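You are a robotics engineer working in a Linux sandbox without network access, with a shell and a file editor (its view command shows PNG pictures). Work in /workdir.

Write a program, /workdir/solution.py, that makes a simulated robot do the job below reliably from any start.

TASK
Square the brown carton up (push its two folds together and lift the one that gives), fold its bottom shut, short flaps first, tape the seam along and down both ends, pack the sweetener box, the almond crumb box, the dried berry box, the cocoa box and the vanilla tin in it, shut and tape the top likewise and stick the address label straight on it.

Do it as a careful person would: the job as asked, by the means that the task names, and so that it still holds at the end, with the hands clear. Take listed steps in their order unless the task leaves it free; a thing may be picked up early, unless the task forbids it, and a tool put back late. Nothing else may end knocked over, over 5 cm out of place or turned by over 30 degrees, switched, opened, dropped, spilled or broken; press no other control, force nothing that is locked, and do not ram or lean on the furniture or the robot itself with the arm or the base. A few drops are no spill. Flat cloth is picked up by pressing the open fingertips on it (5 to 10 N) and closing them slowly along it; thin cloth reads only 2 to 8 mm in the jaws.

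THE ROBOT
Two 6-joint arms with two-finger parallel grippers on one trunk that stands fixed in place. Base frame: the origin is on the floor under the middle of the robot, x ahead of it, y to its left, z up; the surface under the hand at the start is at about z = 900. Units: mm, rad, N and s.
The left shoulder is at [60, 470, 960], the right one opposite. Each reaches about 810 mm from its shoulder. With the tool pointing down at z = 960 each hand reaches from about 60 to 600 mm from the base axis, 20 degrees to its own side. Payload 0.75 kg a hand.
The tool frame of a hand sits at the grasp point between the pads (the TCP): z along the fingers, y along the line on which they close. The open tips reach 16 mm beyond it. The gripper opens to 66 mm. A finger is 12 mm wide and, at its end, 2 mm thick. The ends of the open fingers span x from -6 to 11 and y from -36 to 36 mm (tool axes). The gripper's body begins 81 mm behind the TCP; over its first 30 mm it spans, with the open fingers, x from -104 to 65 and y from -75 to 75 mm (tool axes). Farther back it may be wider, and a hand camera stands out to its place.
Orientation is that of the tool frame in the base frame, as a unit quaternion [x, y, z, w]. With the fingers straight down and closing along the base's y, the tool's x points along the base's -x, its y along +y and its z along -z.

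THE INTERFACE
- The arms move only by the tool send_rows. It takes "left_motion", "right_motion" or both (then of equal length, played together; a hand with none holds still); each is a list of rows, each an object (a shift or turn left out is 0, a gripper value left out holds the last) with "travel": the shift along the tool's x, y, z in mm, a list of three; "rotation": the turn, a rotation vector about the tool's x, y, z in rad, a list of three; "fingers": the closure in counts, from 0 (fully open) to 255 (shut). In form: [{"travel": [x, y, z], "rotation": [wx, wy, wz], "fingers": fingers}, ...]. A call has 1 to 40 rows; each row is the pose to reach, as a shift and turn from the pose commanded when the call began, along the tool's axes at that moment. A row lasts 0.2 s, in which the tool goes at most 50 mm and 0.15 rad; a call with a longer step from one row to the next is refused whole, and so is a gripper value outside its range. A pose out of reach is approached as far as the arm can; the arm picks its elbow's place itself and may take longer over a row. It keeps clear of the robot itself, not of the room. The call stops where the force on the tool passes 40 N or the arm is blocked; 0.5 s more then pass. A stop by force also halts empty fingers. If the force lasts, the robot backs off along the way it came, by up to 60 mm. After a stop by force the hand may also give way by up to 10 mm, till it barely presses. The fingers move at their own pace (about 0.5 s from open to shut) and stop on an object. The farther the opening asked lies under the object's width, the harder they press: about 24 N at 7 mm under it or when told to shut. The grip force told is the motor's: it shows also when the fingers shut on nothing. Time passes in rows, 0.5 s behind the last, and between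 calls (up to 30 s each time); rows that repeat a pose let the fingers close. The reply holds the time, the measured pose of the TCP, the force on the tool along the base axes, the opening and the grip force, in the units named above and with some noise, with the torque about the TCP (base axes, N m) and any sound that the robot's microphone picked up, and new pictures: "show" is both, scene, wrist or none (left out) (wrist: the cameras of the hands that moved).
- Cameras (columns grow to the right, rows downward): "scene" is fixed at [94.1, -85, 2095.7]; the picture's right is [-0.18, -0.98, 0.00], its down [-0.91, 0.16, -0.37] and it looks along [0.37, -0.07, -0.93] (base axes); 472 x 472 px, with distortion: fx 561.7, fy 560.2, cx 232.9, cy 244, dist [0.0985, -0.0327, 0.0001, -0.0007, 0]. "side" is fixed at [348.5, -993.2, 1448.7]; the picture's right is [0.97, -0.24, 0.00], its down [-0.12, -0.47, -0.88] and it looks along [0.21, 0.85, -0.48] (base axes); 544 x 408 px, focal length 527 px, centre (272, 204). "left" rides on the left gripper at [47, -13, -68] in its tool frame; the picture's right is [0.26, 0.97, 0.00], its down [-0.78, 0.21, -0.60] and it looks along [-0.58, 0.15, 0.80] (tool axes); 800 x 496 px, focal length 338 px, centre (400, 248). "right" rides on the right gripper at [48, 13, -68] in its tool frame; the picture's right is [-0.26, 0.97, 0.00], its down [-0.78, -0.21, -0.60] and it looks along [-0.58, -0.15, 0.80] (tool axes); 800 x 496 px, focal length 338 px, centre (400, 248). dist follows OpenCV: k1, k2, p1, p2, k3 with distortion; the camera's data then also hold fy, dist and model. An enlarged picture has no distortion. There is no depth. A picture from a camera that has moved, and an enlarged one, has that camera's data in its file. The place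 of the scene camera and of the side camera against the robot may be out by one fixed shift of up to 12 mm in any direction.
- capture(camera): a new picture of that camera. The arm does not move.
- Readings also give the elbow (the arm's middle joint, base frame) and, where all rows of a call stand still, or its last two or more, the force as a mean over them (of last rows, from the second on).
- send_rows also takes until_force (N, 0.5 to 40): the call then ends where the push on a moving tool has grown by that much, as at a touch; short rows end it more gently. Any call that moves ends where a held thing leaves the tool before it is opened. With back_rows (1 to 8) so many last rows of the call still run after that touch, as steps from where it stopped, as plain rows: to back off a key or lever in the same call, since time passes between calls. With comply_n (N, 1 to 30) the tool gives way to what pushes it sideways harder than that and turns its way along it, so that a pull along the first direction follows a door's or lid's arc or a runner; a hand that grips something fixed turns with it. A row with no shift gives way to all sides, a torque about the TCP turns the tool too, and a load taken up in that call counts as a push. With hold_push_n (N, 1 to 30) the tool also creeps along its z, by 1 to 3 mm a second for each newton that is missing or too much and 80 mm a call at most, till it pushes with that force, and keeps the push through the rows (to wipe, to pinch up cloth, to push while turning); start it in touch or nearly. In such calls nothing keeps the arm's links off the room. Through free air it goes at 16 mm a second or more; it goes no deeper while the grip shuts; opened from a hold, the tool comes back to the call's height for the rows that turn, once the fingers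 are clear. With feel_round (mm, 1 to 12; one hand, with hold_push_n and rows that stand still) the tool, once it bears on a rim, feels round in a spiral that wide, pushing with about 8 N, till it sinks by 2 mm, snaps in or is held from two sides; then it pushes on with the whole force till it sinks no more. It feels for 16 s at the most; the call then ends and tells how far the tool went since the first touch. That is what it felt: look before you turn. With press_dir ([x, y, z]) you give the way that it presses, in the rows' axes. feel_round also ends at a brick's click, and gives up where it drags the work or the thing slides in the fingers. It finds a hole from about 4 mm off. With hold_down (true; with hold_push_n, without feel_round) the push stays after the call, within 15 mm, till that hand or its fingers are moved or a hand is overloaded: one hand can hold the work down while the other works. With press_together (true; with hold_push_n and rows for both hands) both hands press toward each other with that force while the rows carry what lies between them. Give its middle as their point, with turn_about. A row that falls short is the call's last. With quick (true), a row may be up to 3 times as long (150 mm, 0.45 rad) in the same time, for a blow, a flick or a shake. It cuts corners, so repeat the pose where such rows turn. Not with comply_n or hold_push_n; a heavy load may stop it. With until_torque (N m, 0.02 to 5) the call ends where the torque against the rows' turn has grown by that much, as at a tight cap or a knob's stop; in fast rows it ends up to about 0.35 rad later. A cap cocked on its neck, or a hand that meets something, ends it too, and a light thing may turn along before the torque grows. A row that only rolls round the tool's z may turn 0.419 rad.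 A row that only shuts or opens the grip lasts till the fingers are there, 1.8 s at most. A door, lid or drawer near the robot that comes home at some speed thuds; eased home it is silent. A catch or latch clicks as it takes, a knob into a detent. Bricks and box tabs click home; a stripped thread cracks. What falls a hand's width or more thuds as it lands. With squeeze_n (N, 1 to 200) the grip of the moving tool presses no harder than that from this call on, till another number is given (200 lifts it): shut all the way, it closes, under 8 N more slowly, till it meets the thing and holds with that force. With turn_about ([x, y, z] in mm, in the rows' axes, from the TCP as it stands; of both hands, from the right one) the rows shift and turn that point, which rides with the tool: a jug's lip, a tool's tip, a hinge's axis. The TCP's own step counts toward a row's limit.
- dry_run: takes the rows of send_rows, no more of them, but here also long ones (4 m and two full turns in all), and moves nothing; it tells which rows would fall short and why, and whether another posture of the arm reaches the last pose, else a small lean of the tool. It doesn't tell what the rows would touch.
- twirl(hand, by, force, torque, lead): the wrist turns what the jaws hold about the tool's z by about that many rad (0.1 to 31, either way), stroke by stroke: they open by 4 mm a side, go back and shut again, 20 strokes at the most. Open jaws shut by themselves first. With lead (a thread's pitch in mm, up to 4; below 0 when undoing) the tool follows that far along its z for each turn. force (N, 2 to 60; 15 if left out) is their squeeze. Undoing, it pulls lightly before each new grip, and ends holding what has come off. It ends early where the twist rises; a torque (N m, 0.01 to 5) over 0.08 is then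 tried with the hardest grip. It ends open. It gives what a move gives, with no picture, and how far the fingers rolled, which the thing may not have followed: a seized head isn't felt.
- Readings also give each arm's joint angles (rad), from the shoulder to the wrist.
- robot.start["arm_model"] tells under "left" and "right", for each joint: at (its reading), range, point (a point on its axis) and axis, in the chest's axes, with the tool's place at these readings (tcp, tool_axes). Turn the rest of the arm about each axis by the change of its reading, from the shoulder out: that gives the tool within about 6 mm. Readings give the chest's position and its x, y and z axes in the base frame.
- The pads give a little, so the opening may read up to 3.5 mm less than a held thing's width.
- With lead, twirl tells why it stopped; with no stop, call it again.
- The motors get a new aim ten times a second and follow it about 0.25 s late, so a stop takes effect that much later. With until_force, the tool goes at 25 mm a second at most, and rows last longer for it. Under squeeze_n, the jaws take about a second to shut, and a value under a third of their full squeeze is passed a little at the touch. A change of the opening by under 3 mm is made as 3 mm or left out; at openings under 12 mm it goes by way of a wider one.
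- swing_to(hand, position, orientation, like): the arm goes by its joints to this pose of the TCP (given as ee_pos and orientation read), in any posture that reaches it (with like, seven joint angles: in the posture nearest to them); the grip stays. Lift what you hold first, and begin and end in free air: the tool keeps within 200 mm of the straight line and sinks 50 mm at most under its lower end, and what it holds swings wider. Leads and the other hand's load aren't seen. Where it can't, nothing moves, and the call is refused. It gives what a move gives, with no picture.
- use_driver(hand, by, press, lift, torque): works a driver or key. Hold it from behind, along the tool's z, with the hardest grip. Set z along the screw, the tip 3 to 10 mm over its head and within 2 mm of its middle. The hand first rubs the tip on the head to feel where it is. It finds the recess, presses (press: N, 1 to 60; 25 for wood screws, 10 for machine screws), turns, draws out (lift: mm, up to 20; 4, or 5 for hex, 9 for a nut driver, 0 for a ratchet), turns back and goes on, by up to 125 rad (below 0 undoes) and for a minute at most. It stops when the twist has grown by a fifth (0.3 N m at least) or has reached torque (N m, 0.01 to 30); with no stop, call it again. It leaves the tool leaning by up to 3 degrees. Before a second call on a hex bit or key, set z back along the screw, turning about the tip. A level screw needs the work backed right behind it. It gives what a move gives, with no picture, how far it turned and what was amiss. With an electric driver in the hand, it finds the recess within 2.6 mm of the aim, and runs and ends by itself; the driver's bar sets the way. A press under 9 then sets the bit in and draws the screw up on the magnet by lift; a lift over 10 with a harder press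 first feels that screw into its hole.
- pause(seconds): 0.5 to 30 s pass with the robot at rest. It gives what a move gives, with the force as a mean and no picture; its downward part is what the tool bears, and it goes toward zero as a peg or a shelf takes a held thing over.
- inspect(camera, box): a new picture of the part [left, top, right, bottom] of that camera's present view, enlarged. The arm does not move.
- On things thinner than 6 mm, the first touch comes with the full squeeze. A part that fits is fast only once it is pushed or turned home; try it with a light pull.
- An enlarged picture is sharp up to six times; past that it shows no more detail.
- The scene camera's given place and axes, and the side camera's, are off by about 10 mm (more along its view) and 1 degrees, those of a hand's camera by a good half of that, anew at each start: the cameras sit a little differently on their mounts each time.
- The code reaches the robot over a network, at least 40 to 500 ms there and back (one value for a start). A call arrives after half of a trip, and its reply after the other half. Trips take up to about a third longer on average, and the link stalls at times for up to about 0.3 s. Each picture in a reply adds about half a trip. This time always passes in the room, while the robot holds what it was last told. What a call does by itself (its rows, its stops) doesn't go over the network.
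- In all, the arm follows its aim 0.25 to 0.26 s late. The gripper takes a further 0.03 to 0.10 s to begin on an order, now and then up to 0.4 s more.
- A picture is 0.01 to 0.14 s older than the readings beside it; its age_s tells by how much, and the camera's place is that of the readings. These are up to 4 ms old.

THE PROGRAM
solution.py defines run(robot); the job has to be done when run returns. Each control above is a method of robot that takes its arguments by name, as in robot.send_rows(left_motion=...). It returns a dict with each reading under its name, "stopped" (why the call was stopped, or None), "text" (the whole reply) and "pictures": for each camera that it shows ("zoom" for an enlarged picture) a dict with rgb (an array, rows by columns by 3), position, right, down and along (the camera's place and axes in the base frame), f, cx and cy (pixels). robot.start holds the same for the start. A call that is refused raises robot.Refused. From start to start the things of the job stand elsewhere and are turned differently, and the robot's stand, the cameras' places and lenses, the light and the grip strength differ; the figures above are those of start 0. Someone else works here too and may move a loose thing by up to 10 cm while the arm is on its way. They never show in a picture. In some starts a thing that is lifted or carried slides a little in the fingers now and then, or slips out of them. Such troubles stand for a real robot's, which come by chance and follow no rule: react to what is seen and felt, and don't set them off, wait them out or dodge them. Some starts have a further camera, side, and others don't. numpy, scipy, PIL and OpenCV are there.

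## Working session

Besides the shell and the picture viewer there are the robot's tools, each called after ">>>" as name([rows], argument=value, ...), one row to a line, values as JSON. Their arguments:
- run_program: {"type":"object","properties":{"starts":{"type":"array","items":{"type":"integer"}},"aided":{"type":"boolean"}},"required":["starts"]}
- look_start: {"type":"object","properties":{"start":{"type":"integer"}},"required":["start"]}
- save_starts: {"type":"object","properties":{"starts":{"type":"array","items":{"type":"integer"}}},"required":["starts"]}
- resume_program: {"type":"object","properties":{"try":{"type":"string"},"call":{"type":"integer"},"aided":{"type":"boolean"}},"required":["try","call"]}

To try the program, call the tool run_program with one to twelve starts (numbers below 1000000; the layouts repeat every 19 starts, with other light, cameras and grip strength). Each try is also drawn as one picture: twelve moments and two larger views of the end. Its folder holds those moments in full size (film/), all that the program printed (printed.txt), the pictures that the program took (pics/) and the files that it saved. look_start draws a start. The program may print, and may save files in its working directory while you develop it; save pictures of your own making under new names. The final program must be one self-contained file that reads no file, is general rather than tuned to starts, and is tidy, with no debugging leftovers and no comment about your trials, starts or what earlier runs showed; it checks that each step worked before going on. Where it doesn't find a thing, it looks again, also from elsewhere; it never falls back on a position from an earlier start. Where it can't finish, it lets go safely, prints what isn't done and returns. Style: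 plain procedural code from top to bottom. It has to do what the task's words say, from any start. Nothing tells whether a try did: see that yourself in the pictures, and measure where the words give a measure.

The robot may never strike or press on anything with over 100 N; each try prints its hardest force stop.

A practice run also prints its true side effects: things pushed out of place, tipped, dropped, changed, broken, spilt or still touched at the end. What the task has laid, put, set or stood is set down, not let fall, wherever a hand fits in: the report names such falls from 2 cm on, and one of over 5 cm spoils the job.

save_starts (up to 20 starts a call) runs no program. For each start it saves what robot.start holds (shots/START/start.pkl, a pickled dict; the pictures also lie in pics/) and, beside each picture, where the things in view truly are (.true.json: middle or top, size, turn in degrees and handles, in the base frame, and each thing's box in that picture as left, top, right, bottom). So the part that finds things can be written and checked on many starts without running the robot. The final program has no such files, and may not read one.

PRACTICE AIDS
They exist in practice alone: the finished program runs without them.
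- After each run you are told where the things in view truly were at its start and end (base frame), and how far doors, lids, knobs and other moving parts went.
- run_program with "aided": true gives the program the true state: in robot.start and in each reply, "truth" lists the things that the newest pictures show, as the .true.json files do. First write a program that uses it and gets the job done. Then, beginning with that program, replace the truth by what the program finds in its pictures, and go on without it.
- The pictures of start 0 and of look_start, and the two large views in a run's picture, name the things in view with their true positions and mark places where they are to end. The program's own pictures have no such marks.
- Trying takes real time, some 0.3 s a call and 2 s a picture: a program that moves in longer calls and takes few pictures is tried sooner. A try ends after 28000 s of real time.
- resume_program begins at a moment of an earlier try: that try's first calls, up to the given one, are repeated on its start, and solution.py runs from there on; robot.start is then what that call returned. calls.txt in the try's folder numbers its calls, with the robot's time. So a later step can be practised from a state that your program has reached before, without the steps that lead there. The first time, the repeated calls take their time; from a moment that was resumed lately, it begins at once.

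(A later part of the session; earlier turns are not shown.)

```bash
cd /workdir; cat src/a_base.py; cat dev/devlib.py; cat dev/mk.py
```

```text
"""Makes up the brown carton, packs it, tapes it and labels it.

Units are mm, degrees and seconds; joint angles are in rad.
A frame is (origin, axes). The carton's frame has its origin on the table under the
carton's middle, and the axes: across (away from the robot), along (to the left), up.
A hand's pose is (point between the fingertips, tool axes[, opening of the jaws]).
"""
import itertools

import cv2
import numpy as np
from scipy.optimize import least_squares
from scipy.spatial.transform import Rotation

S = {}  # the robot, its last readings and what is known of the scene


class Failed(Exception):
    """A step could not be done."""


# ---------------------------------------------------------------- geometry

def vec(*a):
    return np.array(a if len(a) > 1 else a[0], float)


X, Y, UP = np.eye(3)
norm = np.linalg.norm


def unit(v):
    return v / norm(v)


def sin(deg):
    return np.sin(np.radians(deg))


def cos(deg):
    return np.cos(np.radians(deg))


def rx(deg):
    c, s = cos(deg), sin(deg)
    return vec([1, 0, 0], [0, c, -s], [0, s, c])


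def ry(deg):
    c, s = cos(deg), sin(deg)
    return vec([c, 0, s], [0, 1, 0], [-s, 0, c])


def rz(deg):
    c, s = cos(deg), sin(deg)
    return vec([c, -s, 0], [s, c, 0], [0, 0, 1])


def rot(v):
    return Rotation.from_rotvec(v).as_matrix()


def rotvec(R):
    return Rotation.from_matrix(R).as_rotvec()


def heading(v):
    return np.degrees(np.arctan2(v[1], v[0]))


def wrap(deg, period=360):
    return (deg + period / 2) % period - period / 2


def aim(azimuth, dip, roll=0):
    """Tool axes for fingers that point that way; at roll 0 the jaws close level."""
    return rz(azimuth) @ ry(90 + dip) @ rz(roll)


def at(frame, *local):
    return frame[0] + frame[1] @ vec(*local)


def local(frame, p):
    return (p - frame[0]) @ frame[1]


# ---------------------------------------------------------------- the arms

SHOULDER = {'left': vec(60, 470, 960), 'right': vec(60, -470, 960)}
MIRROR = {'left': -1, 'right': 1}
UPPER_ARM, FOREARM, HAND, ELBOW_OFFSET = 305.94, 300.0, 216.0, 0.1974
TIP = 16.0       # fingertips beyond the TCP
REACH = 595.0    # shoulder to wrist
OPEN = 66.0
Q_LOW = vec(-3.02, -1.78, 0.06, -3.02, 0.03, -3.02)
Q_HIGH = vec(3.02, 1.19, 3.07, 3.02, 2.17, 3.02)
FRICTION = vec(.0045, .008, .008, .0024, .003, .005)  # how far each joint trails its command


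def forward(hand, q):
    """Fingertips, tool axes, elbow and wrist for six joint angles."""
    d, m = np.degrees(q), MIRROR[hand]
    base = rz(m * d[0])
    fore = base @ ry(d[1] + d[2])
    R = fore @ rz(m * d[3]) @ ry(d[4]) @ rz(m * d[5])
    elbow = SHOULDER[hand] + base @ ry(np.degrees(q[1] + ELBOW_OFFSET))[:, 2] * UPPER_ARM
    wrist = elbow + fore[:, 2] * FOREARM
    return wrist + R[:, 2] * HAND, R, elbow, wrist


def inverse(hand, p, R):
    """Joint angles for a pose, or None."""
    d, m = p - R[:, 2] * HAND - SHOULDER[hand], MIRROR[hand]
    far = norm(d)
    if not 60 < far < UPPER_ARM + FOREARM - 1:
        return None
    turn, lean = np.arctan2(d[1], d[0]), np.arccos(d[2] / far)
    a = np.arccos((UPPER_ARM**2 + far**2 - FOREARM**2) / (2 * UPPER_ARM * far))
    b = np.arccos((FOREARM**2 + far**2 - UPPER_ARM**2) / (2 * FOREARM * far))
    M = (rz(np.degrees(turn)) @ ry(np.degrees(lean + b))).T @ R
    q = vec(m * turn, lean - a - ELBOW_OFFSET, a + b + ELBOW_OFFSET,
            m * np.arctan2(M[1, 2], M[0, 2]), np.arccos(np.clip(M[2, 2], -1, 1)),
            m * np.arctan2(M[2, 1], -M[2, 0]))
    return q if (q > Q_LOW).all() and (q < Q_HIGH).all() else None


def stretch(hand, p, R):
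    return norm(p - R[:, 2] * HAND - SHOULDER[hand])


def reachable(hand, p, R, *_):
    return stretch(hand, p, R) <= REACH and inverse(hand, p, R) is not None


def within_reach(hand, p, R):
    """The tool axes, leaned about the fingertips as far as the arm's length demands."""
    if stretch(hand, p, R) <= REACH:
        return R
    d = p - SHOULDER[hand]
    allowed = np.arccos(np.clip((d @ d + HAND**2 - REACH**2) / (2 * HAND * norm(d)), -1, 1))
    return rot(unit(np.cross(R[:, 2], d)) * (np.arccos(R[:, 2] @ unit(d)) - allowed)) @ R


def sag(hand, q):
    """How far the joints give under the arm's own weight."""
    _, R, elbow, wrist = forward(hand, q)
    out = vec(np.cos(q[0]), MIRROR[hand] * np.sin(q[0]), 0)
    upper, fore = (elbow - SHOULDER[hand]) @ out / 300, (wrist - elbow) @ out / 300
    tool, moment = R[:, 2] @ out, np.cross(UP, R[:, 2])
    pitch_axis = R @ rz(-MIRROR[hand] * np.degrees(q[5]))[:, 1]
    return vec(0, .0164 * upper + .0097 * fore + .0047 * tool, .011 * fore - .002 * tool,
               .015 * MIRROR[hand] * moment @ unit(wrist - elbow), .005 * moment @ pitch_axis, 0)


# ---------------------------------------------------------------- clearance

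def hand_points(hand, opening):
    """Points on the hand's surface (x, y, z from the fingertips, radius) in tool axes."""
    points = []
    for side in (-1, 1):
        for back in (0, 12, 24, 36, 52, 68):
            wide, thick = 6 + .34 * back, 2 + .36 * back
            points += [(x, side * (opening / 2 + y), -back, 0)
                       for x in (-wide, 0, wide) for y in (0, thick)]
    points += [(x, y, z, 0) for x in (-22, 22) for y in range(-75, 76, 15) for z in (-94, -124)]
    points += [(x, y, z, 0) for x in (-104, -80, -55) for y in (-22, 0, 22) for z in (-114, -156)]
    points += [(55, 15 * MIRROR[hand], -92, 16), (35, 15 * MIRROR[hand], -102, 8)]
    return vec(points + [(0, 0, z, 35) for z in (-151, -181, -216)])


def block(centre, axes, size):
    return vec(centre), axes, vec(size) / 2


def distance(points, thing):
    centre, axes, half = thing
    d = np.abs((points[:, :3] - centre) @ axes) - half
    return (norm(np.maximum(d, 0), axis=1) + np.minimum(d.max(1), 0) - points[:, 3]).min()


def clearance(hand, p, R, opening, things):
    """The least distance between the hand in that pose and some blocks."""
    points = hand_points(hand, opening)
    points[:, :3] = p + points[:, :3] @ R.T
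    return min((distance(points, t) for t in things), default=99.)


# ---------------------------------------------------------------- motion

def note(reply):
    """Keeps the readings of a reply, and what was heard."""
    S['calls'] += 1  #D
    S['read'].update(reply)
    S['heard'] += [word.strip() for word in (reply.get('heard') or '').split(',') if word]
    dev_note(reply)  #D
    return reply


def where(hand):
    R = Rotation.from_quat(S['read'][hand + '_orientation']).as_matrix()
    return vec(S['read'][hand + '_ee_pos']) + R[:, 2] * TIP, R


def width(hand):
    return S['read'][hand + '_grip_width']


def goal(hand):
    return S[hand]['goal']


def lag(hand):
    """From where the fingertips are told to be to where they are."""
    return where(hand)[0] - goal(hand)[0]


def restart_arm(hand, stopped):
    """Takes the arm's state from its readings."""
    q = np.delete(vec(S['read'][hand + '_joint angles']), 2)
    sent = where(hand) if stopped else forward(hand, q - sag(hand, q))[:2]
    opening = S[hand]['goal'][2] if hand in S else width(hand)
    S[hand] = {'goal': (*where(hand), opening), 'sent': sent, 'q': q,
               'slack': np.zeros(6), 'trim': np.zeros(6)}


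def between(a, b, t):
    """The pose at the share t of the way from a to b."""
    return (a[0] + (b[0] - a[0]) * t, a[1] @ rot(rotvec(a[1].T @ b[1]) * t), a[2] + (b[2] - a[2]) * t)


def rows_needed(a, b, speed, spin):
    turn = np.degrees(norm(rotvec(a[1].T @ b[1])))
    return max(1, int(np.ceil(max(norm(b[0] - a[0]) / speed, turn / spin) - 1e-6)))


def commands(hand, path, keep_trim):
    """What to tell the arm so that it follows the path despite sag and friction."""
    arm, out = dict(S[hand]), []
    for p, R, opening in path:
        if not keep_trim:
            moved = norm(p - arm['goal'][0]) / 200 + norm(rotvec(R.T @ arm['goal'][1]))
            arm['trim'] = arm['trim'] * np.exp(-moved)
        R = within_reach(hand, p, R)
        aimed = p + arm['trim'][:3]
        q = inverse(hand, aimed, within_reach(hand, aimed, rot(arm['trim'][3:]) @ R))
        if q is None or np.abs(q - arm['q']).max() > 1.2:
            dev_reach(hand, p, R, q, arm['q'])  #D
            raise Failed(f'the {hand} hand cannot reach {p.round()}')
        arm['slack'] = np.clip(arm['slack'] + 2 * (q - arm['q']) / FRICTION, -1, 1)
        arm['q'], arm['goal'] = q, (p, R, opening)
        tip, axes = forward(hand, q - sag(hand, q) + FRICTION * arm['slack'])[:2]
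        out.append((tip, axes, opening))
    return out, arm


def row(start, pose):
    tcp, tcp0 = pose[0] - pose[1][:, 2] * TIP, start[0] - start[1][:, 2] * TIP
    return {'travel': ((tcp - tcp0) @ start[1]).tolist(),
            'rotation': rotvec(start[1].T @ pose[1]).tolist(),
            'fingers': int(round(255 * (1 - np.clip(pose[2] / OPEN, 0, 1))))}


def play(paths, keep_trim=False):
    """Runs equally long lists of poses, one for each moving hand. False if the arm was stopped."""
    planned = {h: commands(h, path, keep_trim) for h, path in paths.items()}
    dev_path(paths)  #D
    poses = {h: [(*S[h]['sent'], planned[h][0][0][2])] for h in paths}
    for step in zip(*(planned[h][0] for h in paths)):
        n = max(rows_needed(poses[h][-1], pose, 46, 8.4) for h, pose in zip(paths, step))
        for h, pose in zip(paths, step):
            last = poses[h][-1]
            poses[h] += [between(last, pose, k / n) for k in range(1, n + 1)]
    total = len(poses[h]) - 1
    done, size = 0, int(np.ceil(total / np.ceil(total / 40)))
    while done < total:
        end = min(total, done + size)
        for h in paths:
            for k in range(done + 1, end + 1):
                if norm(rotvec(poses[h][done][1].T @ poses[h][k][1])) > 2.8:
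                    end = min(end, k - 1)
        motion = {h + '_motion': [row(poses[h][done], pose) for pose in poses[h][done + 1:end + 1]]
                  for h in paths}
        done = end
        for h in paths:
            S[h] = {**planned[h][1], 'sent': poses[h][end][:2]}
        if note(S['robot'].send_rows(**motion)).get('stopped'):
            for h in paths:
                restart_arm(h, True)
            return False
    return True


def move(speed=30, spin=7, keep_trim=False, **ways):
    """Moves hands together through a pose or a list of poses, at mm and degrees a row."""
    ways = {h: way if isinstance(way, list) else [way] for h, way in ways.items()}
    paths, last = {h: [] for h in ways}, {h: goal(h) for h in ways}
    for i in range(max(map(len, ways.values()))):
        to = {h: (*way[min(i, len(way) - 1)], last[h][2])[:3] for h, way in ways.items()}
        n = max(rows_needed(last[h], to[h], speed, spin) for h in ways)
        for h in ways:
            paths[h] += [between(last[h], to[h], k / n) for k in range(1, n + 1)]
        last = to
    return play(paths, keep_trim)


def shifted(hand, offset):
    p, R, opening = goal(hand)
    return p + offset, R, opening


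def jaws(hand, opening):
    """Opens or shuts the jaws and gives the width that they come to."""
    play({hand: [(*goal(hand)[:2], opening)]}, True)
    return width(hand)


def wait(seconds):
    note(S['robot'].pause(seconds=seconds))


def settle(*hands, within=1.2):
    """Trims the commands until free hands are where they are told to be."""
    for _ in range(3):
        off = [h for h in hands if within < norm(lag(h)) < 15]
        if not off:
            return
        for h in off:
            error = np.concatenate([lag(h), rotvec(where(h)[1] @ goal(h)[1].T)])
            S[h]['trim'] = S[h]['trim'] - 0.8 * error
        play({h: [goal(h)] for h in off}, True)


def lower_until_stopped(hand, most, step=7):
    """Lowers a hand until it stays behind its command, and gives its fingertips' height."""
    for _ in range(int(np.ceil(most / step))):
        move(speed=3.5, keep_trim=True, **{hand: shifted(hand, -step * UP)})
        if lag(hand)[2] > 4.5:
            return where(hand)[0][2]
    raise Failed(f'the {hand} hand met nothing below it')


def joint_path(hand, pose):
    """Poses on the way to one far off, with the joints turning evenly."""
    p, R, opening = (*pose, goal(hand)[2])[:3]
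    q0, q1 = S[hand]['q'], inverse(hand, p, within_reach(hand, p, R))
    if q1 is None:
        dev_reach(hand, p, R, q1, q0)  #D
        raise Failed(f'the {hand} hand cannot reach {p.round()}')
    n = int(np.abs(q1 - q0).max() / 0.15) + 2
    return [(*forward(hand, q0 + (q1 - q0) * k / n)[:2], opening) for k in range(1, n + 1)]


def swing(speed=44, **poses):
    """Brings hands to far poses through free air."""
    return move(speed=speed, spin=8.2, **{h: joint_path(h, pose) for h, pose in poses.items()})


# ---- development aids
import pickle
from PIL import Image
np.set_printoptions(precision=1, suppress=True, linewidth=200)
def dev_note(r):
    S['now']={t['name']:t for t in r.get('truth',[])} if 'truth' in r else S.get('now',{})
    S.setdefault('truth',{}).update(S['now'])
    if r.get('stopped'): print('  STOP',S['calls'],r['stopped'])
    if r.get('heard'): print('  HEARD',S['calls'],r['heard'])
    if 'short' in r.get('text','').split('truth')[0]: print('  SHORT',S['calls'],[l for l in r['text'].split('\n') if 'short' in l][:2])
def dev_reach(h,p,R,q,q0):
    global Q_LOW,Q_HIGH
    a,b=Q_LOW,Q_HIGH; Q_LOW,Q_HIGH=a-9,b+9; print('  REACH',h,p,R[:,2]*100,round(stretch(h,p,R)),'from',q0,'to',inverse(h,p,within_reach(h,p,R))); Q_LOW,Q_HIGH=a,b
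def dev_path(paths): pass
def ckpt(name):
    st={k:v for k,v in S.items() if k not in('robot','read')}
    pickle.dump(st,open(f'ck_{name}.pkl','wb')); print('CKPT',name,S['calls'],'t',S['read'].get('t'))
def rep(h,tag=''):
    e=np.degrees(rotvec(where(h)[1]@goal(h)[1].T))
    print(S['calls'],tag,h[0],where(h)[0].round(),'lag',lag(h),'rot %.1f'%norm(e),'F',vec(S['read'][h+'_wrist_force']).astype(int),'w',width(h))
def cart(tag=''):
    o=['']
    for n,t in S.get('now',{}).items():
        if n=='brown carton': o[0]=f"C{vec(t['centre']).astype(int)} y{t['yaw']:.0f} t{t['tilt']}"
        elif n.startswith('brown carton') and 'now' in t and abs(t['now'])>=1.5:
            w=n.split(); o.append(w[2][0].upper()+w[3][0]+f"={t['now']:.0f}")
    print('   ',S['calls'],tag,' '.join(o[:1]+sorted(o[1:])))
def tell(word,tag=''):
    for n,t in S.get('now',{}).items():
        if word in n: print('   ',tag,n,t['centre'],t.get('yaw'),t.get('tilt'),t.get('handles',''))
def snap(cam,P=None,rad=200,name='s'):
    if S.get('dry') or cam not in S['dcams'] and P is not None: return
    if P is None: p=note(S['robot'].capture(camera=cam))['pictures'][cam]
    else:
        c=S['dcams'][cam]; d=P-vec(c['position']); z=d@vec(c['along']); h,w=c['shape']
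        u=vec(c['cx']+c['f']*(d@vec(c['right']))/z,c['cy']+c['f']*(d@vec(c['down']))/z); s=min(h/2,rad*c['f']/z); sx=s*w/h
        u=np.clip(u,[sx,s],[w-sx,h-s])
        p=note(S['robot'].inspect(camera=cam,box=[int(max(0,u[0]-sx)),int(max(0,u[1]-s)),int(min(w,u[0]+sx)),int(min(h,u[1]+s))]))['pictures']['zoom']
    Image.fromarray(p['rgb']).save(name+'.png')
def dev_begin(robot):
    S.update(robot=robot,read=dict(robot.start),heard=[],calls=0)
    if STATE: S.update(STATE)
    else:
        S['dcams']={k:{**{a:b for a,b in c.items() if a!='rgb'},'shape':c['rgb'].shape[:2]} for k,c in robot.start['pictures'].items() if k in('scene','side')}
        for h in SHOULDER: restart_arm(h,False)
    dev_note(robot.start)
#!/usr/bin/env python3
"mk.py [run:ckpt] runner.py -> solution.py (src/a_base, vision given by $V, steps, devlib, runner)"
import sys,os,pickle,base64,zlib,glob
a=sys.argv[1:]; pre='STATE=None\n'
if ':' in a[0]:
    run,ck=a.pop(0).split(':'); d=glob.glob(f'/workdir/runs/{run}*')[0]
    st=pickle.load(open(f'{d}/ck_{ck}.pkl','rb'))
    print(d.split('/')[-1],'call',st['calls'])
    pre='import pickle,base64,zlib\nSTATE=pickle.loads(zlib.decompress(base64.b64decode(%r)))\n'%base64.b64encode(zlib.compress(pickle.dumps(st))).decode()
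fs=['src/a_base.py','src/b_world.py']+os.environ.get('V','dev/truth.py').split()+['src/d_steps.py','dev/devlib.py']+['dev/'+f for f in a]
open('/workdir/solution.py','w').write(pre+''.join(open('/workdir/'+f).read()+'\n' for f in fs))
```

```bash
cd /workdir; cat dev/lib.py; echo ------; cat dev/g0.py; echo ------; cat dev/g1.py
```

```text
import numpy as np, cv2, time, pickle
from PIL import Image
from scipy.spatial.transform import Rotation as Rot
np.set_printoptions(precision=1, suppress=True, linewidth=200)
A=lambda *a: np.array(a if len(a)>1 else a[0],float)
def unit(v): v=A(v); return v/np.linalg.norm(v)
def rv(v): return Rot.from_rotvec(v).as_matrix()
def logr(R): return Rot.from_matrix(R).as_rotvec()
def Ry_(a): c,s=np.cos(a),np.sin(a); return np.array([[c,0,s],[0,1,0],[-s,0,c]])
def Rz_(a): c,s=np.cos(a),np.sin(a); return np.array([[c,-s,0],[s,c,0],[0,0,1]])
def Rz(d): return Rz_(np.radians(d))
def Ry(d): return Ry_(np.radians(d))
def Rx(d): return rv([np.radians(d),0,0])
def frame(z,y=None,x=None):
    z=unit(z)
    if y is not None:
        y=A(y); y=unit(y-z*(y@z)); x=np.cross(y,z)
    else:
        x=A(x); x=unit(x-z*(x@z)); y=np.cross(z,x)
    return np.column_stack([x,y,z])
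DOWN=frame([0,0,-1],[0,1,0]); UP=A(0,0,1)
def tilt(az,el,roll=0): return Rz(az)@Ry(90+el)@Rz(roll)
SH={'left':A(60,470,960),'right':A(60,-470,960)}
L1,L2,L3,OFF=305.94,300.0,200.0,0.1974
QLO=A(-3.054,-1.815,0.035,-3.054,-1.8326,-3.054); QHI=A(3.054,1.2217,3.1067,3.054,2.199,3.054)
SGN={'left':-1,'right':1}
def fk(h,q):
    s=SGN[h]; B=Rz_(s*q[0]); F=B@Ry_(q[1]+q[2])
    R=F@Rz_(s*q[3])@Ry_(q[4])@Rz_(s*q[5])
    e=SH[h]+B@Ry_(q[1]+OFF)[:,2]*L1; w=e+F[:,2]*L2
    return w+R[:,2]*L3,R,e,w
def iks(h,p,R):
    s=SGN[h]; d=A(p)-R[:,2]*L3-SH[h]; D=np.linalg.norm(d)
    if D>L1+L2-2 or D<60: return []
    az=np.arctan2(d[1],d[0]); th=np.arctan2(np.hypot(d[0],d[1]),d[2])
    a=np.arccos((L1*L1+D*D-L2*L2)/(2*L1*D)); b=np.arccos((L2*L2+D*D-L1*L1)/(2*L2*D))
    q1=th-a-OFF; q2=th+b-q1
    M=(Rz_(az)@Ry_(q1+q2)).T@R; out=[]
    for g in (1,-1):
        q4=g*np.arccos(np.clip(M[2,2],-1,1))
        out.append(A(s*az,q1,q2,s*np.arctan2(g*M[1,2],g*M[0,2]),q4,s*np.arctan2(g*M[2,1],-g*M[2,0])))
    return out
def ik(h,p,R,near=None):
    qs=[q for q in iks(h,p,R) if (q>QLO+.03).all() and (q<QHI-.03).all()]
    if not qs: return None
    if near is None: return qs[0]
    return min(qs,key=lambda q:np.abs(q-near)[3:].sum())
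def wdist(h,p,R): return np.linalg.norm(A(p)-R[:,2]*L3-SH[h])
FR=A(.0045,.008,.008,.0024,.003,.005)
def sag(h,q):
    p,R,el,w=fk(h,q); u=A(np.cos(q[0]*SGN[h]),np.sin(q[0]*SGN[h]),0)
    g=[(el-SH[h])@u/300,(w-el)@u/300,R[:,2]@u]; tz=np.cross(R[:,2],-UP)
    return A(0,.0164*g[0]+.0097*g[1]+.0047*g[2],.011*g[1]-.002*g[2],.015*SGN[h]*tz@unit(w-el),.005*tz@R@Rz_(-SGN[h]*q[5])[:,1],0)
S={}
def meas(h,r=None):
    r=r or S['r']
    return A(r[h+'_ee_pos']),Rot.from_quat(r[h+'_orientation']).as_matrix()
def joints(h): return np.delete(A(S['r'][h+'_joint angles']),2)
def reset(h,cmd=None):
    S['goal'][h]=meas(h); S['q'][h]=joints(h); S['dir'][h]=np.zeros(6); S['trim'][h]=np.zeros(6)
    S['cmd'][h]=cmd or fk(h,joints(h)-sag(h,joints(h)))[:2]
def init(robot,state=None):
    S.update(robot=robot,r=robot.start,cmd={},goal={},q={},dir={},trim={},n=0,truth={})
    for h in SH: reset(h)
    if robot.start.get('t',1)==0: S['cams']=robot.start['pictures']
    if state: S.update(state)
    for t in robot.start.get('truth',[]): S['truth'][t['name']]=t
def ckpt(name):
    pickle.dump({k:v for k,v in S.items() if k not in('robot','r')},open(f'ck_{name}.pkl','wb')); print('CKPT',name,S['n'])
def take(r):
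    S['n']+=1
    S['r']={**S['r'],**r}
    for t in r.get('truth',[]): S['truth'][t['name']]=t
    if r.get('stopped'): print('  STOP',S['n'],r['stopped'])
    for k in r:
        if 'sound' in k or 'heard' in k: print('  SOUND',k,r[k])
    return r
def interp(p0,R0,p1,R1,n):
    w=logr(R0.T@R1)
    return [(p0+(p1-p0)*k/n,R0@rv(w*k/n)) for k in range(1,n+1)]
def nsteps(p0,R0,p1,R1,v,w):
    return max(1,int(np.ceil(max(np.linalg.norm(p1-p0)/v,np.linalg.norm(logr(R0.T@R1))/w)-1e-9)))
def commands(h,path,keep=False):
    out=[]; q=S['q'][h]; d=S['dir'][h]; trim=S['trim'][h]; g=S['goal'][h]
    for p,R in path:
        if not keep: trim=trim*np.exp(-np.linalg.norm(p-g[0])/200-np.linalg.norm(logr(R.T@g[1])))
        g=(p,R)
        qn=ik(h,p+trim[:3],rv(trim[3:])@R,q)
        if qn is None or np.abs(qn-q).max()>0.9: raise ValueError(f'{h} cannot reach {p} z={R[:,2]*100} d={wdist(h,p,R):.0f} q={q} -> {iks(h,p,R)}')
        d=np.clip(d+(qn-q)/(.5*FR),-1,1); q=qn
        out.append(fk(h,q-sag(h,q)+FR*d)[:2])
    return out,(q,d,trim,g)
def play(paths,fingers={},keep=False,**kw):
    n=max(len(p) for p in paths.values()); cm={}; st={}
    for h,path in paths.items(): cm[h],st[h]=commands(h,(list(path)+[path[-1]]*n)[:n],keep)
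    for h in paths: S['q'][h],S['dir'][h],S['trim'][h],S['goal'][h]=st[h]
    rows={h:[] for h in paths}; cur=dict(S['cmd'])
    for i in range(n):
        m=max(nsteps(*cur[h],*cm[h][i],49,.148) for h in paths)
        for h in paths:
            f=fingers.get(h); f=f[min(i,len(f)-1)] if isinstance(f,list) else f
            rows[h]+=[(p,R,f) for p,R in interp(*cur[h],*cm[h][i],m)]; cur[h]=cm[h][i]
    n=len(rows[h]); size=int(np.ceil(n/np.ceil(n/40))); k=0
    while k<n:
        args={}; m=size
        for h in paths:
            for i,(p,R,f) in enumerate(rows[h][k:k+size]):
                if np.linalg.norm(logr(S['cmd'][h][1].T@R))>2.8: m=min(m,i); break
        for h in paths:
            p0,R0=S['cmd'][h]
            args[h+'_motion']=[{'travel':(R0.T@(p-p0)).tolist(),'rotation':logr(R0.T@R).tolist(),**({} if f is None else {'fingers':int(f)})} for p,R,f in rows[h][k:k+m]]
            S['cmd'][h]=rows[h][k:k+m][-1][:2]
        k+=m
        r=take(S['robot'].send_rows(**args,**kw))
        if 'short' in r['text']: print('  SHORT',S['n'],[l for l in r['text'].split('\n') if 'short' in l])
        if r.get('stopped'):
            for h in paths: reset(h,meas(h))
            break
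    return r
def move(v=30,w=0.12,fingers={},kw={},hold=0,keep=False,**goals):
    goals={h:(g if isinstance(g,list) else [g]) for h,g in goals.items()}
    m=max(len(g) for g in goals.values())
    paths={h:[] for h in goals}; cur={h:S['goal'][h] for h in goals}
    for i in range(m):
        nx={}
        for h,g in goals.items():
            p,R=g[min(i,len(g)-1)]
            nx[h]=(cur[h][0] if p is None else A(p),cur[h][1] if R is None else R)
        n=max(nsteps(*cur[h],*nx[h],v,w) for h in goals)
        for h in goals: paths[h]+=interp(*cur[h],*nx[h],n)
        cur=nx
    for h in goals: paths[h]+=[paths[h][-1]]*hold
    return play(paths,fingers,keep,**kw)
def by(h,*d): return (S['goal'][h][0]+A(*d),None)
def grip(h,f,**kw): return play({h:[S['goal'][h]]},{h:f},**kw)
def err(h):
    p,R=meas(h); pc,Rc=S['goal'][h]
    return p-pc,logr(R@Rc.T)
def settle(*hands,tol=1.0,n=3):
    for _ in range(n):
        hs=[h for h in hands if np.linalg.norm(err(h)[0])>tol]
        if not hs: break
        for h in hs: S['trim'][h]=S['trim'][h]-0.8*np.concatenate(err(h))
        play({h:[S['goal'][h]] for h in hs})
def swing(h,p,R,near=None):
    q=ik(h,p,R,near); assert q is not None,('no ik',h,p,wdist(h,p,R),iks(h,p,R))
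    pc,Rc=fk(h,q-sag(h,q))[:2]
    r=take(S['robot'].swing_to(hand=h,position=pc.tolist(),orientation=Rot.from_matrix(Rc).as_quat().tolist(),like=np.insert(q,2,0).tolist()))
    reset(h,(pc,Rc)); S['goal'][h]=(A(p),R); S['q'][h]=q
    return r
def touch(h,d,far,step=4):
    d=unit(d); gone=0; slow=0
    while gone<far:
        p=meas(h)[0]; move(**{h:by(h,d*step)},v=step/2,keep=True); gone+=step
        if (meas(h)[0]-p)@d<0.25*step and err(h)[0]@d<-2.5: return True
    return False
def rep(h,tag=''):
    r=S['r']; e=err(h)
    print(S['n'],tag,h[0],'p',meas(h)[0],'e',e[0],np.degrees(e[1]),'F',A(r[h+'_wrist_force']).round(0),'w',r[h+'_grip_width'])
def shot(cam,name=None):
    r=take(S['robot'].capture(camera=cam)); p=r['pictures'][cam]
    if name: Image.fromarray(p['rgb']).save(name+'.png')
    return p
def proj(c,P):
    d=np.atleast_2d(P)-c['position']; z=d@c['along']; x=d@c['right']/z; y=d@c['down']/z
    if 'dist' in c:
        k=c['dist']; r2=x*x+y*y; g=1+k[0]*r2+k[1]*r2*r2+k[4]*r2**3
        x,y=x*g+2*k[2]*x*y+k[3]*(r2+2*x*x),y*g+k[2]*(r2+2*y*y)+2*k[3]*x*y
    return np.column_stack([c['cx']+c['f']*x,c['cy']+c.get('fy',c['f'])*y])
def zoom(cam,P,rad,name=None):
    c=S['cams'][cam]; u=proj(c,A(P))[0]; h,w=c['rgb'].shape[:2]
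    s=min(h/2,rad*c['f']/np.linalg.norm(A(P)-c['position'])); sx=s*w/h
    u=np.clip(u,[sx,s],[w-sx,h-s])
    r=take(S['robot'].inspect(camera=cam,box=[int(max(0,u[0]-sx)),int(max(0,u[1]-s)),int(min(w,u[0]+sx)),int(min(h,u[1]+s))]))
    p=r['pictures']['zoom']
    if name: Image.fromarray(p['rgb']).save(name+'.png')
    return p
def T(name): return S['truth'].get(name) or S['truth'].get('brown carton '+name)
def tip(p,R,d=16): return (A(p)-R[:,2]*d,R)
def az(h,p): return np.degrees(np.arctan2(p[1]-SH[h][1],p[0]-SH[h][0]))
def cart(tag=''):
    o=['']
    for t in S['r'].get('truth',[]):
        n=t['name']
        if n=='brown carton': o[0]=f"C{A(t['centre']).astype(int)} y{t['yaw']:.0f} t{t['tilt']}"
        elif n.startswith('brown carton') and 'now' in t and (abs(t['now'])>=.5):
            w=n.split(); o.append(w[2][0].upper()+w[3][0]+f"={t['now']:.1f}".replace('.0',''))
    print('   ',tag,' '.join(o[:1]+sorted(o[1:])))
def handpts(h,w=0):
    P=[]
    for s in (1,-1):
        for z,xs,ys in [(-20,(-15,19),(0,14)),(-52,(-29,29),(3,27)),(-75,(-20,20),(27,))]:
            P+=[(x,s*(w/2+y),z,0) for x in xs for y in ys]
    P+=[(x,y,z,0) for x in(-22,22) for y in(-75,-50,-25,0,25,50,75) for z in(-78,-108)]
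    P+=[(55,15*SGN[h],-76,14),(35,15*SGN[h],-86,6)]+[(x,y,z,0) for x in(-104,-80,-55) for y in(-22,22) for z in(-98,-140)]
    P+=[(0,0,z,35) for z in(-135,-165,-200)]
    return A(P)
def body(h,p,R,w=0,q=None):
    P=handpts(h,w); out=np.column_stack([p+P[:,:3]@R.T,P[:,3]])
    q=ik(h,p,R) if q is None else q
    if q is not None:
        _,_,e,wr=fk(h,q); out=np.vstack([out,[[*(wr+(e-wr)*t),36] for t in np.linspace(.15,1,7)]])
    return out
def sdf(P,ob):
    c,R,hs=ob; d=(P[:,:3]-c)@R
    d=np.abs(d)-hs if len(hs)==3 else np.column_stack([np.hypot(d[:,0],d[:,1])-hs[0],np.abs(d[:,2])-hs[1]])
    return np.linalg.norm(np.maximum(d,0),axis=1)+np.minimum(d.max(1),0)-(P[:,3] if P.shape[1]>3 else 0)
def clear(h,p,R,obs,w=0):
    P=body(h,p,R,w); return min((round(float(sdf(P,o).min())),n) for n,o in obs.items())
def gunobs(c,yaw):
    R=Rz(yaw); c=A(c[0],c[1],929)
    return {'roll':(c+R@A(37,9,0),R,A(54,29)),'handle':(c+R@A(-90,-18,-5),R,A(64,11,23)),'guntip':(c+R@A(120,-40,0),R,A(34,24,29))}
def world():
    o={}
    for n in ['sweetener box','almond crumb box','dried berry box','cocoa box','vanilla tin']:
        t=T(n); o[n.split()[0]]=(A(t['centre']),Rz(t['yaw']),A(t['size'])/2)
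    s=S.setdefault('S0',A(T('sweetener box')['centre'])*[1,1,0])
    o['board']=(s+A(-90,45,907),np.eye(3),A(150,160,7)); o['feeder']=(s+A(-13,130,951),np.eye(3),A(62,60,38))
    o['sheet']=(s+A(185,-505,1033),Ry(30),A(5,230,155)); o['counter']=(s+A(40,0,880),np.eye(3),A(300,1500,20))
    t=T('red tape gun'); o.update(gunobs(t['centre'],t['yaw']) if t else gunobs(s+A(-90,-670,0),0))
    return o
def cframe():
    t=T('brown carton'); y=np.radians(t['yaw']); es=A(np.cos(y),np.sin(y),0); eu=A(-np.sin(y),np.cos(y),0)
    o=A(t['centre'])-105*es; o[2]=0
    return (lambda s,u,z: o+s*es+u*eu+z*UP),t['yaw']+90,es,eu
def fing(p,R,side,w=66,d=16):
    "pose that puts the tip of the finger on the tool's side*y at p"
    return (A(p)-R[:,2]*d-R[:,1]*side*(w/2+1),R)
def auto(robot,state=None):
    "begin from a resumed call without a checkpoint"
    init(robot,state)
def box():
    "true frame of the squared carton: origin mid, axes s (left->right), u (bottom->top), n (front->back)"
    f,b,l=[A(T(n)['centre']) for n in('brown carton','back wall','left wall')]
    o=(f+b)/2; n=unit(b-f); s=unit(o-l); u=unit(np.cross(n,s)); s=np.cross(u,n)
    return o,np.column_stack([s,u,n])
def upframe():
    "standing carton: centre (xy), right dir s, far dir n"
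    o,B=box(); n=unit(B[:,2]*[1,1,0]); s=np.cross(n,UP)
    return o*[1,1,0],s,n
------
def gframe():
    t=T('red tape gun'); return A(t['centre']),Rz(t['yaw'])
def gun(tag=''):
    for t in S['r'].get('truth',[]):
        if 'gun' in t['name']: print('   ',tag,'gun',t['centre'],t['yaw'],t['tilt'],t['handles'])
        elif 'tape' in t['name']: print('   ',tag,t)
def gpose(roller,lean,az=0):
    X=Rz(az)@A(0,np.sin(np.radians(lean)),-np.cos(np.radians(lean))); G=frame(Rz(az)@A(-1,0,0),x=X)
    R=G@S['rel'][1].T
    return A(roller)-R@S['rel'][0],R
def takegun(e,tx,tz):
    c,G=gframe(); R=G@tilt(0,e,180); P=c+G@A(tx,-18.6,tz)
    grip('right',0); swing('right',*tip(P+UP*130,R))
    move(right=tip(P+UP*50,R),v=30); settle('right'); move(right=tip(P,R),v=12); rep('right')
    grip('right',255); rep('right'); gun('gripped')
    p,R=meas('right'); S['rel']=(R.T@(c+G@A(141.5,-50.4,0)-p),R.T@G)
def kframe():
    "standing carton: P(n,l,z) and K"
    o,s,n=upframe(); K=np.column_stack([n,-s,UP])
    print('    K',o[:2],round(np.degrees(np.arctan2(n[1],n[0])),1))
    return (lambda *a: o+K@A(*a)),K
def arc(half,H,th,r,off=3):
    t=np.radians(th); return half-r*np.sin(t)+off*np.cos(t), H+r*np.cos(t)+off*np.sin(t)
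def wall(name):
    "frame of a wall of the standing carton: W(along, out, z), K=(along,out,up)"
    o=A(T('brown carton')['centre'])/2+A(T('back wall')['centre'])/2; o[2]=0
    n=unit((A(T('back wall')['centre'])-o)*[1,1,0]); l=(A(T('left wall')['centre'])-o)*[1,1,0]; l=unit(l)
    if l@np.cross(UP,n)<0: n=-n
    c,e={'left':(l*105,n),'right':(-l*105,-n),'far':(n*72.5,-l),'near':(-n*72.5,l)}[name]
    K=np.column_stack([e,np.cross(UP,e),UP])
    return (lambda *a: o+c+K@A(*a)),K
------
def fold(name,H,last,along=10,beta=8,t1=50,more=None,to=None):
    W,K=wall(name); sg=1 if K[0,0]-K[1,0]*0.3>0 else -1
    if name in('near','far'): sg=1 if K[1,0]>0 else -1; beta=abs(beta)
    B=Rz(0 if sg>0 else 180)@tilt(0,90-beta,0)
    def at(t,r,lam,w=0,a=along):
        R=K@Rx(lam)@B; o,z=arc(0,0,t,r,0)
        return tip(W(a*sg,o,H+z)-(K@Rx(lam))[:,1]*w/2,R)
    move(right=[at(0,98,0),at(0,84,0)],v=30,fingers={'right':90}); settle('right'); move(right=at(0,54,0),v=10); grip('right',255); rep('right'); cart('pinch')
    if to:
        P,K0=kframe(); D=Rz(to[2])@K0.T; W0=W; o0=P(0,0,0)
        W=lambda *a: A(to[0],to[1],0)+D@(W0(*a)-o0); K=D@K
        move(right=at(0,55,0),v=8,w=.04); cart('moved'); kframe()
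    move(right=[at(t,50,t) for t in np.linspace(0,t1,6)],v=5,w=.06,keep=True); cart('bent')
    ws=[8,14,20,26,32,38,44,44]
    play({'right':[at(t1+3+k,50,t1,w) for k,w in enumerate(ws)]},{'right':[255-w*255/66 for w in [3]+ws[:-1]]},keep=True); rep('right'); cart('open')
    a2=20 if name in('left','right') else along
    move(right=[at(t1+12,49,t1*.66,44),at(t1+16,48,t1*.33,44),at(t1+20,47,0,44,a2)],v=10,w=.1); rep('right'); cart('upright')
    for ts in ([80,90],[105,120],[last]):
        if ts[-1]<=last: move(right=[at(t,45,0,44,a2) for t in ts],v=6); rep('right'); cart(ts[-1])
    if more: move(right=at(more,45,0,44,a2),v=6); rep('right'); cart(more)
    move(right=[at(t,50,0,44,a2) for t in (115,90,65,40) if t<last]+[at(25,95,0,44,a2)],v=15); cart('free'); kframe()
def crease(name,H,w1=21,hold=8):
    W,K=wall(name); sg=1 if name=='left' else -1; R=K@Rz(0 if sg>0 else 180)@tilt(0,82,0)
    def on(t,r=42,w=66): o,z=arc(0,0,t,r,1.5); return tip(W(20*sg,o+w/2,H+z),R)
    move(right=[on(35,100),on(60,48)],fingers={'right':0},v=20); settle('right')
    move(right=[on(90),on(112),on(130)],v=7); cart('130')
    ws=np.linspace(66,w1,8); play({'right':[on(t,42,w) for t,w in zip(np.linspace(130,152,8),ws)]},{'right':[255-w*255/66 for w in ws]})
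    take(S["robot"].pause(seconds=hold)); rep('right'); cart('squeezed')
    play({'right':[on(t,42,w) for t,w in zip(np.linspace(152,130,4),np.linspace(w1,66,4))]},{'right':[255-w*255/66 for w in np.linspace(w1,66,4)]})
    move(right=[on(105),on(80),on(35,100)],v=15); cart('free')
def shift(to,H,along=0,beta=35):
    W,K=wall('far'); R=K@Rz(180)@tilt(0,90-beta,0)
    move(right=[tip(W(-along,0,H+98),R),tip(W(-along,0,H+84),R)],v=30,fingers={'right':90}); settle('right'); move(right=tip(W(-along,0,H+54),R),v=10); grip('right',255)
    P,K0=kframe(); D=Rz(to[2])@K0.T; p,R=S['goal']['right']
    move(right=(A(to[0],to[1],0)+D@(p-P(0,0,0)),D@R),v=8,w=.04); move(right=by('right',0,0,-3)); grip('right',150); move(right=by('right',*(-(D@R)[:,2]*50)),v=15); cart('moved')
    if S.get('dry'):
        for n,t in S['truth'].items():
            if 'brown carton' in n and 'centre' in t: t['centre']=A(to[0],to[1],0)+D@(A(t['centre'])-P(0,0,0))
def longflaps(H,l=84,r=56):
    P,K=kframe(); RL=K@tilt(-90,36,0); RR=K@tilt(80,42,0)
    def L(t,off=7): n,z=arc(72.5,H,t,r,off); return tip(P(-n,l,z),RL)
    def R(t,off=7): n,z=arc(72.5,H,t,r,off); return tip(P(n,l,z),RR)
    move(left=tip(P(-110,l+90,H+80),RL))
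    move(right=tip(P(100,l-40,H+88),RR),fingers={'right':255})
    move(left=L(0,30),right=R(0,30),fingers={'left':255},v=20); settle('left','right')
    for ts in ([0,15,30],[45,60],[75,90]):
        move(left=[L(t,7-t/15) for t in ts],right=[R(t,7-t/15) for t in ts],v=7); rep('left'); rep('right'); cart()
    move(left=by('left',0,0,-12),right=by('right',0,0,-8),keep=True); take(S['robot'].pause(seconds=8)); rep('left'); cart('held')
    zoom('side',P(0,0,H),200,'s0')
    move(left=[L(70),L(45),L(30,30)],right=[R(70),R(45),R(30,30)],v=12); cart('free')
```

```bash
cd /workdir; for r in 014 015 016 019 034; do echo "=== $r"; awk '/^def run/,0' runs/${r}_start16/solution.py | head -70; done; echo; cat dev/dry.py; cat dev/sim.py | head -80
```

```text
=== 014
def run(robot):
    init(robot,STATE)
    C,a,es,eu=cframe(); print(C(0,0,0),a)
    RR=tilt(a,30,-90); sd=1 if RR[2,1]<0 else -1
    RL=tilt(-65,45,0); pl=C(12,-30,907)
    print(clear('left',*tip(pl,RL),world()),wdist('left',*tip(pl,RL)))
    move(left=tip(pl+A(0,0,120),RL),right=fing(C(178,-140,1020),RR,sd),fingers={'left':255},v=45)
    move(left=tip(pl+A(0,0,15),RL),right=fing(C(178,-140,915),RR,sd),v=25)
    settle('left','right')
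    touch('left',-UP,30); rep('left','top')
    move(left=by('left',0,0,-12),keep=True); rep('left','press')
    touch('right',-UP,30); rep('right','table'); z0=meas('right')[0][2]
    S['z0']=z0
    p=S['goal']['right'][0].copy(); p[2]=z0+4.5
    move(right=(p+A(0,0,3),None)); move(right=(p,None)); settle('right',tol=.7); rep('right'); cart()
    ckpt('a')
    zoom('side',C(178,-120,905),50,'s0'); shot('right','w0')
    for k in range(3):
        move(right=by('right',*(eu*9)),v=4,keep=True); rep('right'); cart()
    zoom('side',C(178,-120,905),50,'s1'); shot('right','w1')
    for k in range(5):
        move(right=by('right',*(eu*12)),v=4,keep=True); rep('right'); cart()
    zoom('side',C(178,-60,905),200,'s2')

=== 015
def run(robot):
    init(robot,STATE)
    C,a,es,eu=cframe()
    move(right=by('right',*(eu*87)),v=6,keep=True); rep('right'); cart()
    ckpt('in')
    move(left=by('left',0,0,40))
    cart('left off')
    for k in range(6):
        move(right=by('right',0,0,10),v=4,keep=True); rep('right'); cart()
    zoom('side',C(178,-60,905),200,'s2')
    for k in range(3):
        move(right=by('right',0,0,-20),v=4,keep=True); rep('right'); cart()

=== 016
def run(robot):
    init(robot,STATE)
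    C,a,es,eu=cframe()
    move(left=by('left',0,20,40))
    grip('right',255); rep('right'); cart('pinch')
    p,R=S['goal']['right']
    loc=A((p-C(0,0,0))@es,(p-C(0,0,0))@eu); print('tcp s,u',loc)
    R1=Rz(-a)@R; o=A(440,-55,0)
    p1=o+A(loc[1],-loc[0],p[2])
    move(right=(p1,R1),v=8,w=.03); settle('right'); rep('right'); cart('moved')
    RL=S['goal']['left'][1]
    C,a,es,eu=cframe()
    move(left=[tip(C(-15,-40,950),RL),tip(C(-15,-40,915),RL)]); touch('left',-UP,30); 
    move(left=(meas('left')[0]+A(0,0,2),None)); settle('left'); move(left=by('left',*(es*13)),v=4,keep=True); rep('left'); cart()
    ckpt('held')
    print(T('back wall'),T('back bottom flap'))
    for th in [10,20,30,45,60,75,90,100]:
        t=np.radians(th)
        move(right=(p1+es*145*(np.cos(t)-1)-es*3+UP*(145*np.sin(t)-12),None),v=8,keep=True); rep('right',th); cart()
        if th==20: zoom('side',C(178,-60,905),200,'s1')
    ckpt('sq')
    zoom('side',C(100,-60,960),200,'s2')
    p,R=S['goal']['right']
    grip('right',150); cart('open')
    move(right=by('right',*(-R[:,2]*70)),v=10); cart('out')
    take(robot.pause(seconds=5)); cart()
    zoom('side',C(100,-60,960),200,'s3')

=== 019
def run(robot):
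    init(robot,STATE)
    R0=Rz(7)@S['goal']['right'][1]
    def at(th,b,dz=0):
        a=np.radians(th+b); br=np.radians(b)
        s=145*np.cos(a)+31*np.cos(br); z=145*np.sin(a)+31*np.sin(br)
        return (A(335,-260-s,912+z+dz),Rx(-b)@R0)
    move(right=at(56,55,40),v=20,w=.08); cart()
    move(right=[at(56,55),at(75,45),at(95,30),at(115,15),at(130,5)],v=10,w=.05); rep('right'); cart('130')
    zoom('side',A(400,-200,1000),220,'s1')
    move(right=[at(110,5),at(75,5,30)],v=10); cart('hang')
    move(right=[at(75,35,20),at(75,35),at(100,25),at(130,5),at(155,0)],v=10,w=.05); rep('right'); cart('155')
    move(right=[at(130,0),at(110,0),at(80,0,30)],v=10); cart('hang')
    move(right=[at(85,30,20),at(85,30),at(105,20),at(130,5),at(155,0),at(178,0)],v=10,w=.05); rep('right'); cart('178')
    zoom('side',A(400,-200,950),220,'s2')
    move(right=[at(155,0),at(130,0),at(110,0),at(85,0,30)],v=10); cart('hang')
    ckpt('over')

=== 034
def run(robot):
    init(robot,STATE)
    move(right=by('right',0,0,140),v=20)
    R=Rz(8)@frame([0,0,-1],[-1,0,0])
    move(right=[(A(370,-240,1215),Ry(-30)@R),(A(410,-230,1175),Ry(-8)@R)],v=20,w=.08)
    move(right=(A(440,-225,1137),Ry(-3)@R),v=15,w=.08); cart()
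    touch('right',-UP,50); rep('right'); cart()
    move(right=by('right',0,0,4)); grip('right',190); cart('open'); 
    move(right=(A(432,-228,1165),Ry(-10)@R),v=15); cart('out'); P,K=kframe()
    move(right=(P(0,-100,1190),K@tilt(0,83,0)),left=(A(300,200,1150),None),v=30)
    ckpt('stand')
    shortflap('right',1066)
    ckpt('r')
    shortflap('left',1066)
    ckpt('l')
    zoom('side',P(0,0,1080),200,'s1')


"dry check of ../solution.py from its embedded STATE: perfect tracking, static truth"
import os,sys,io,contextlib
src=open('/workdir/solution.py').read(); G={}; exec(compile(src,'solution.py','exec'),G)
np,S,Rot=G['np'],G['S'],G['Rot']; st=G['STATE']
st['dry']=True
os.chdir('/tmp')
class R:
    def read(s,g=None,q=None):
        g=g or S['goal']; q=q or S['q']; r={'text':'','t':1,'truth':[]}
        for h in('left','right'):
            r[h+'_ee_pos']=g[h][0].tolist(); r[h+'_orientation']=Rot.from_matrix(g[h][1]).as_quat().tolist()
            r[h+'_joint angles']=np.insert(q[h],2,0).tolist(); r[h+'_wrist_force']=[0,0,0]; r[h+'_grip_width']=0; r[h+'_wrist_torque']=[0,0,0]
        return r
    def send_rows(s,**k): return s.read()
    def pause(s,**k): return s.read()
    def swing_to(s,hand,position,orientation,like):
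        q=dict(S['q']); q[hand]=np.delete(like,2); g=dict(S['goal']); g[hand]=G['fk'](hand,q[hand])[:2]; return s.read(g,q)
r=R(); r.start=r.read(st['goal'],st['q'])
G['zoom']=G['shot']=lambda *a,**k: None
def touch(h,d,far,step=4): G['move'](**{h:G['by'](h,G['unit'](d)*far/2)}); return True
G['touch']=touch
import traceback
try:
    with contextlib.redirect_stdout(io.StringIO()): G['run'](r)
    print('dry ok',S['n']-st['n'],'calls')
except Exception as e:
    tb=traceback.extract_tb(e.__traceback__); L=src.split('\n')
    for f in tb[1:-3] if isinstance(e,ValueError) else tb[1:]: print(f.name,':',L[f.lineno-1].strip()[:150] if f.filename=='solution.py' else f.line)
    print(repr(e)[:300])
"dry check of a solution.py against a kinematic stand-in: sim.py start"
import sys,pickle,json,numpy as np,runpy,os
from scipy.spatial.transform import Rotation as Rot
os.makedirs('/tmp/dry',exist_ok=True); os.chdir('/tmp/dry')
g=runpy.run_path('/workdir/solution.py')
st=pickle.load(open(f'/workdir/shots/{sys.argv[1]}/start.pkl','rb'))
tr={}
for c in ('scene','side'):
    t=json.load(open(f'/workdir/shots/{sys.argv[1]}/pics/000_{c}.true.json'))
    for x in (t if isinstance(t,list) else t['things']): tr[x['name']]=x
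st['truth']=list(tr.values())
class R:
    start=st
    class Refused(Exception): pass
    def rd(s):
        S=g['run'].__globals__['S']; r={'text':'','stopped':None,'truth':[]}
        for h in('left','right'):
            p,Rm=S['goal'][h]; r[h+'_ee_pos']=p; r[h+'_orientation']=Rot.from_matrix(Rm).as_quat(); r[h+'_joint angles']=np.insert(S['q'][h],2,0)
        return r
    def send_rows(s,**k): return s.rd()
    def swing_to(s,**k): return s.rd()
    def pause(s,**k): return s.rd()
    def capture(s,camera): return {'pictures':{camera:st['pictures'][camera]}}
    def inspect(s,camera,box): return {'pictures':{'zoom':st['pictures'][camera]}}
G=g['run'].__globals__
G['touch']=lambda *a,**k: True
G['rep']=G['cart']=lambda *a,**k: None
g['run'](R()); print('dry ok')
```

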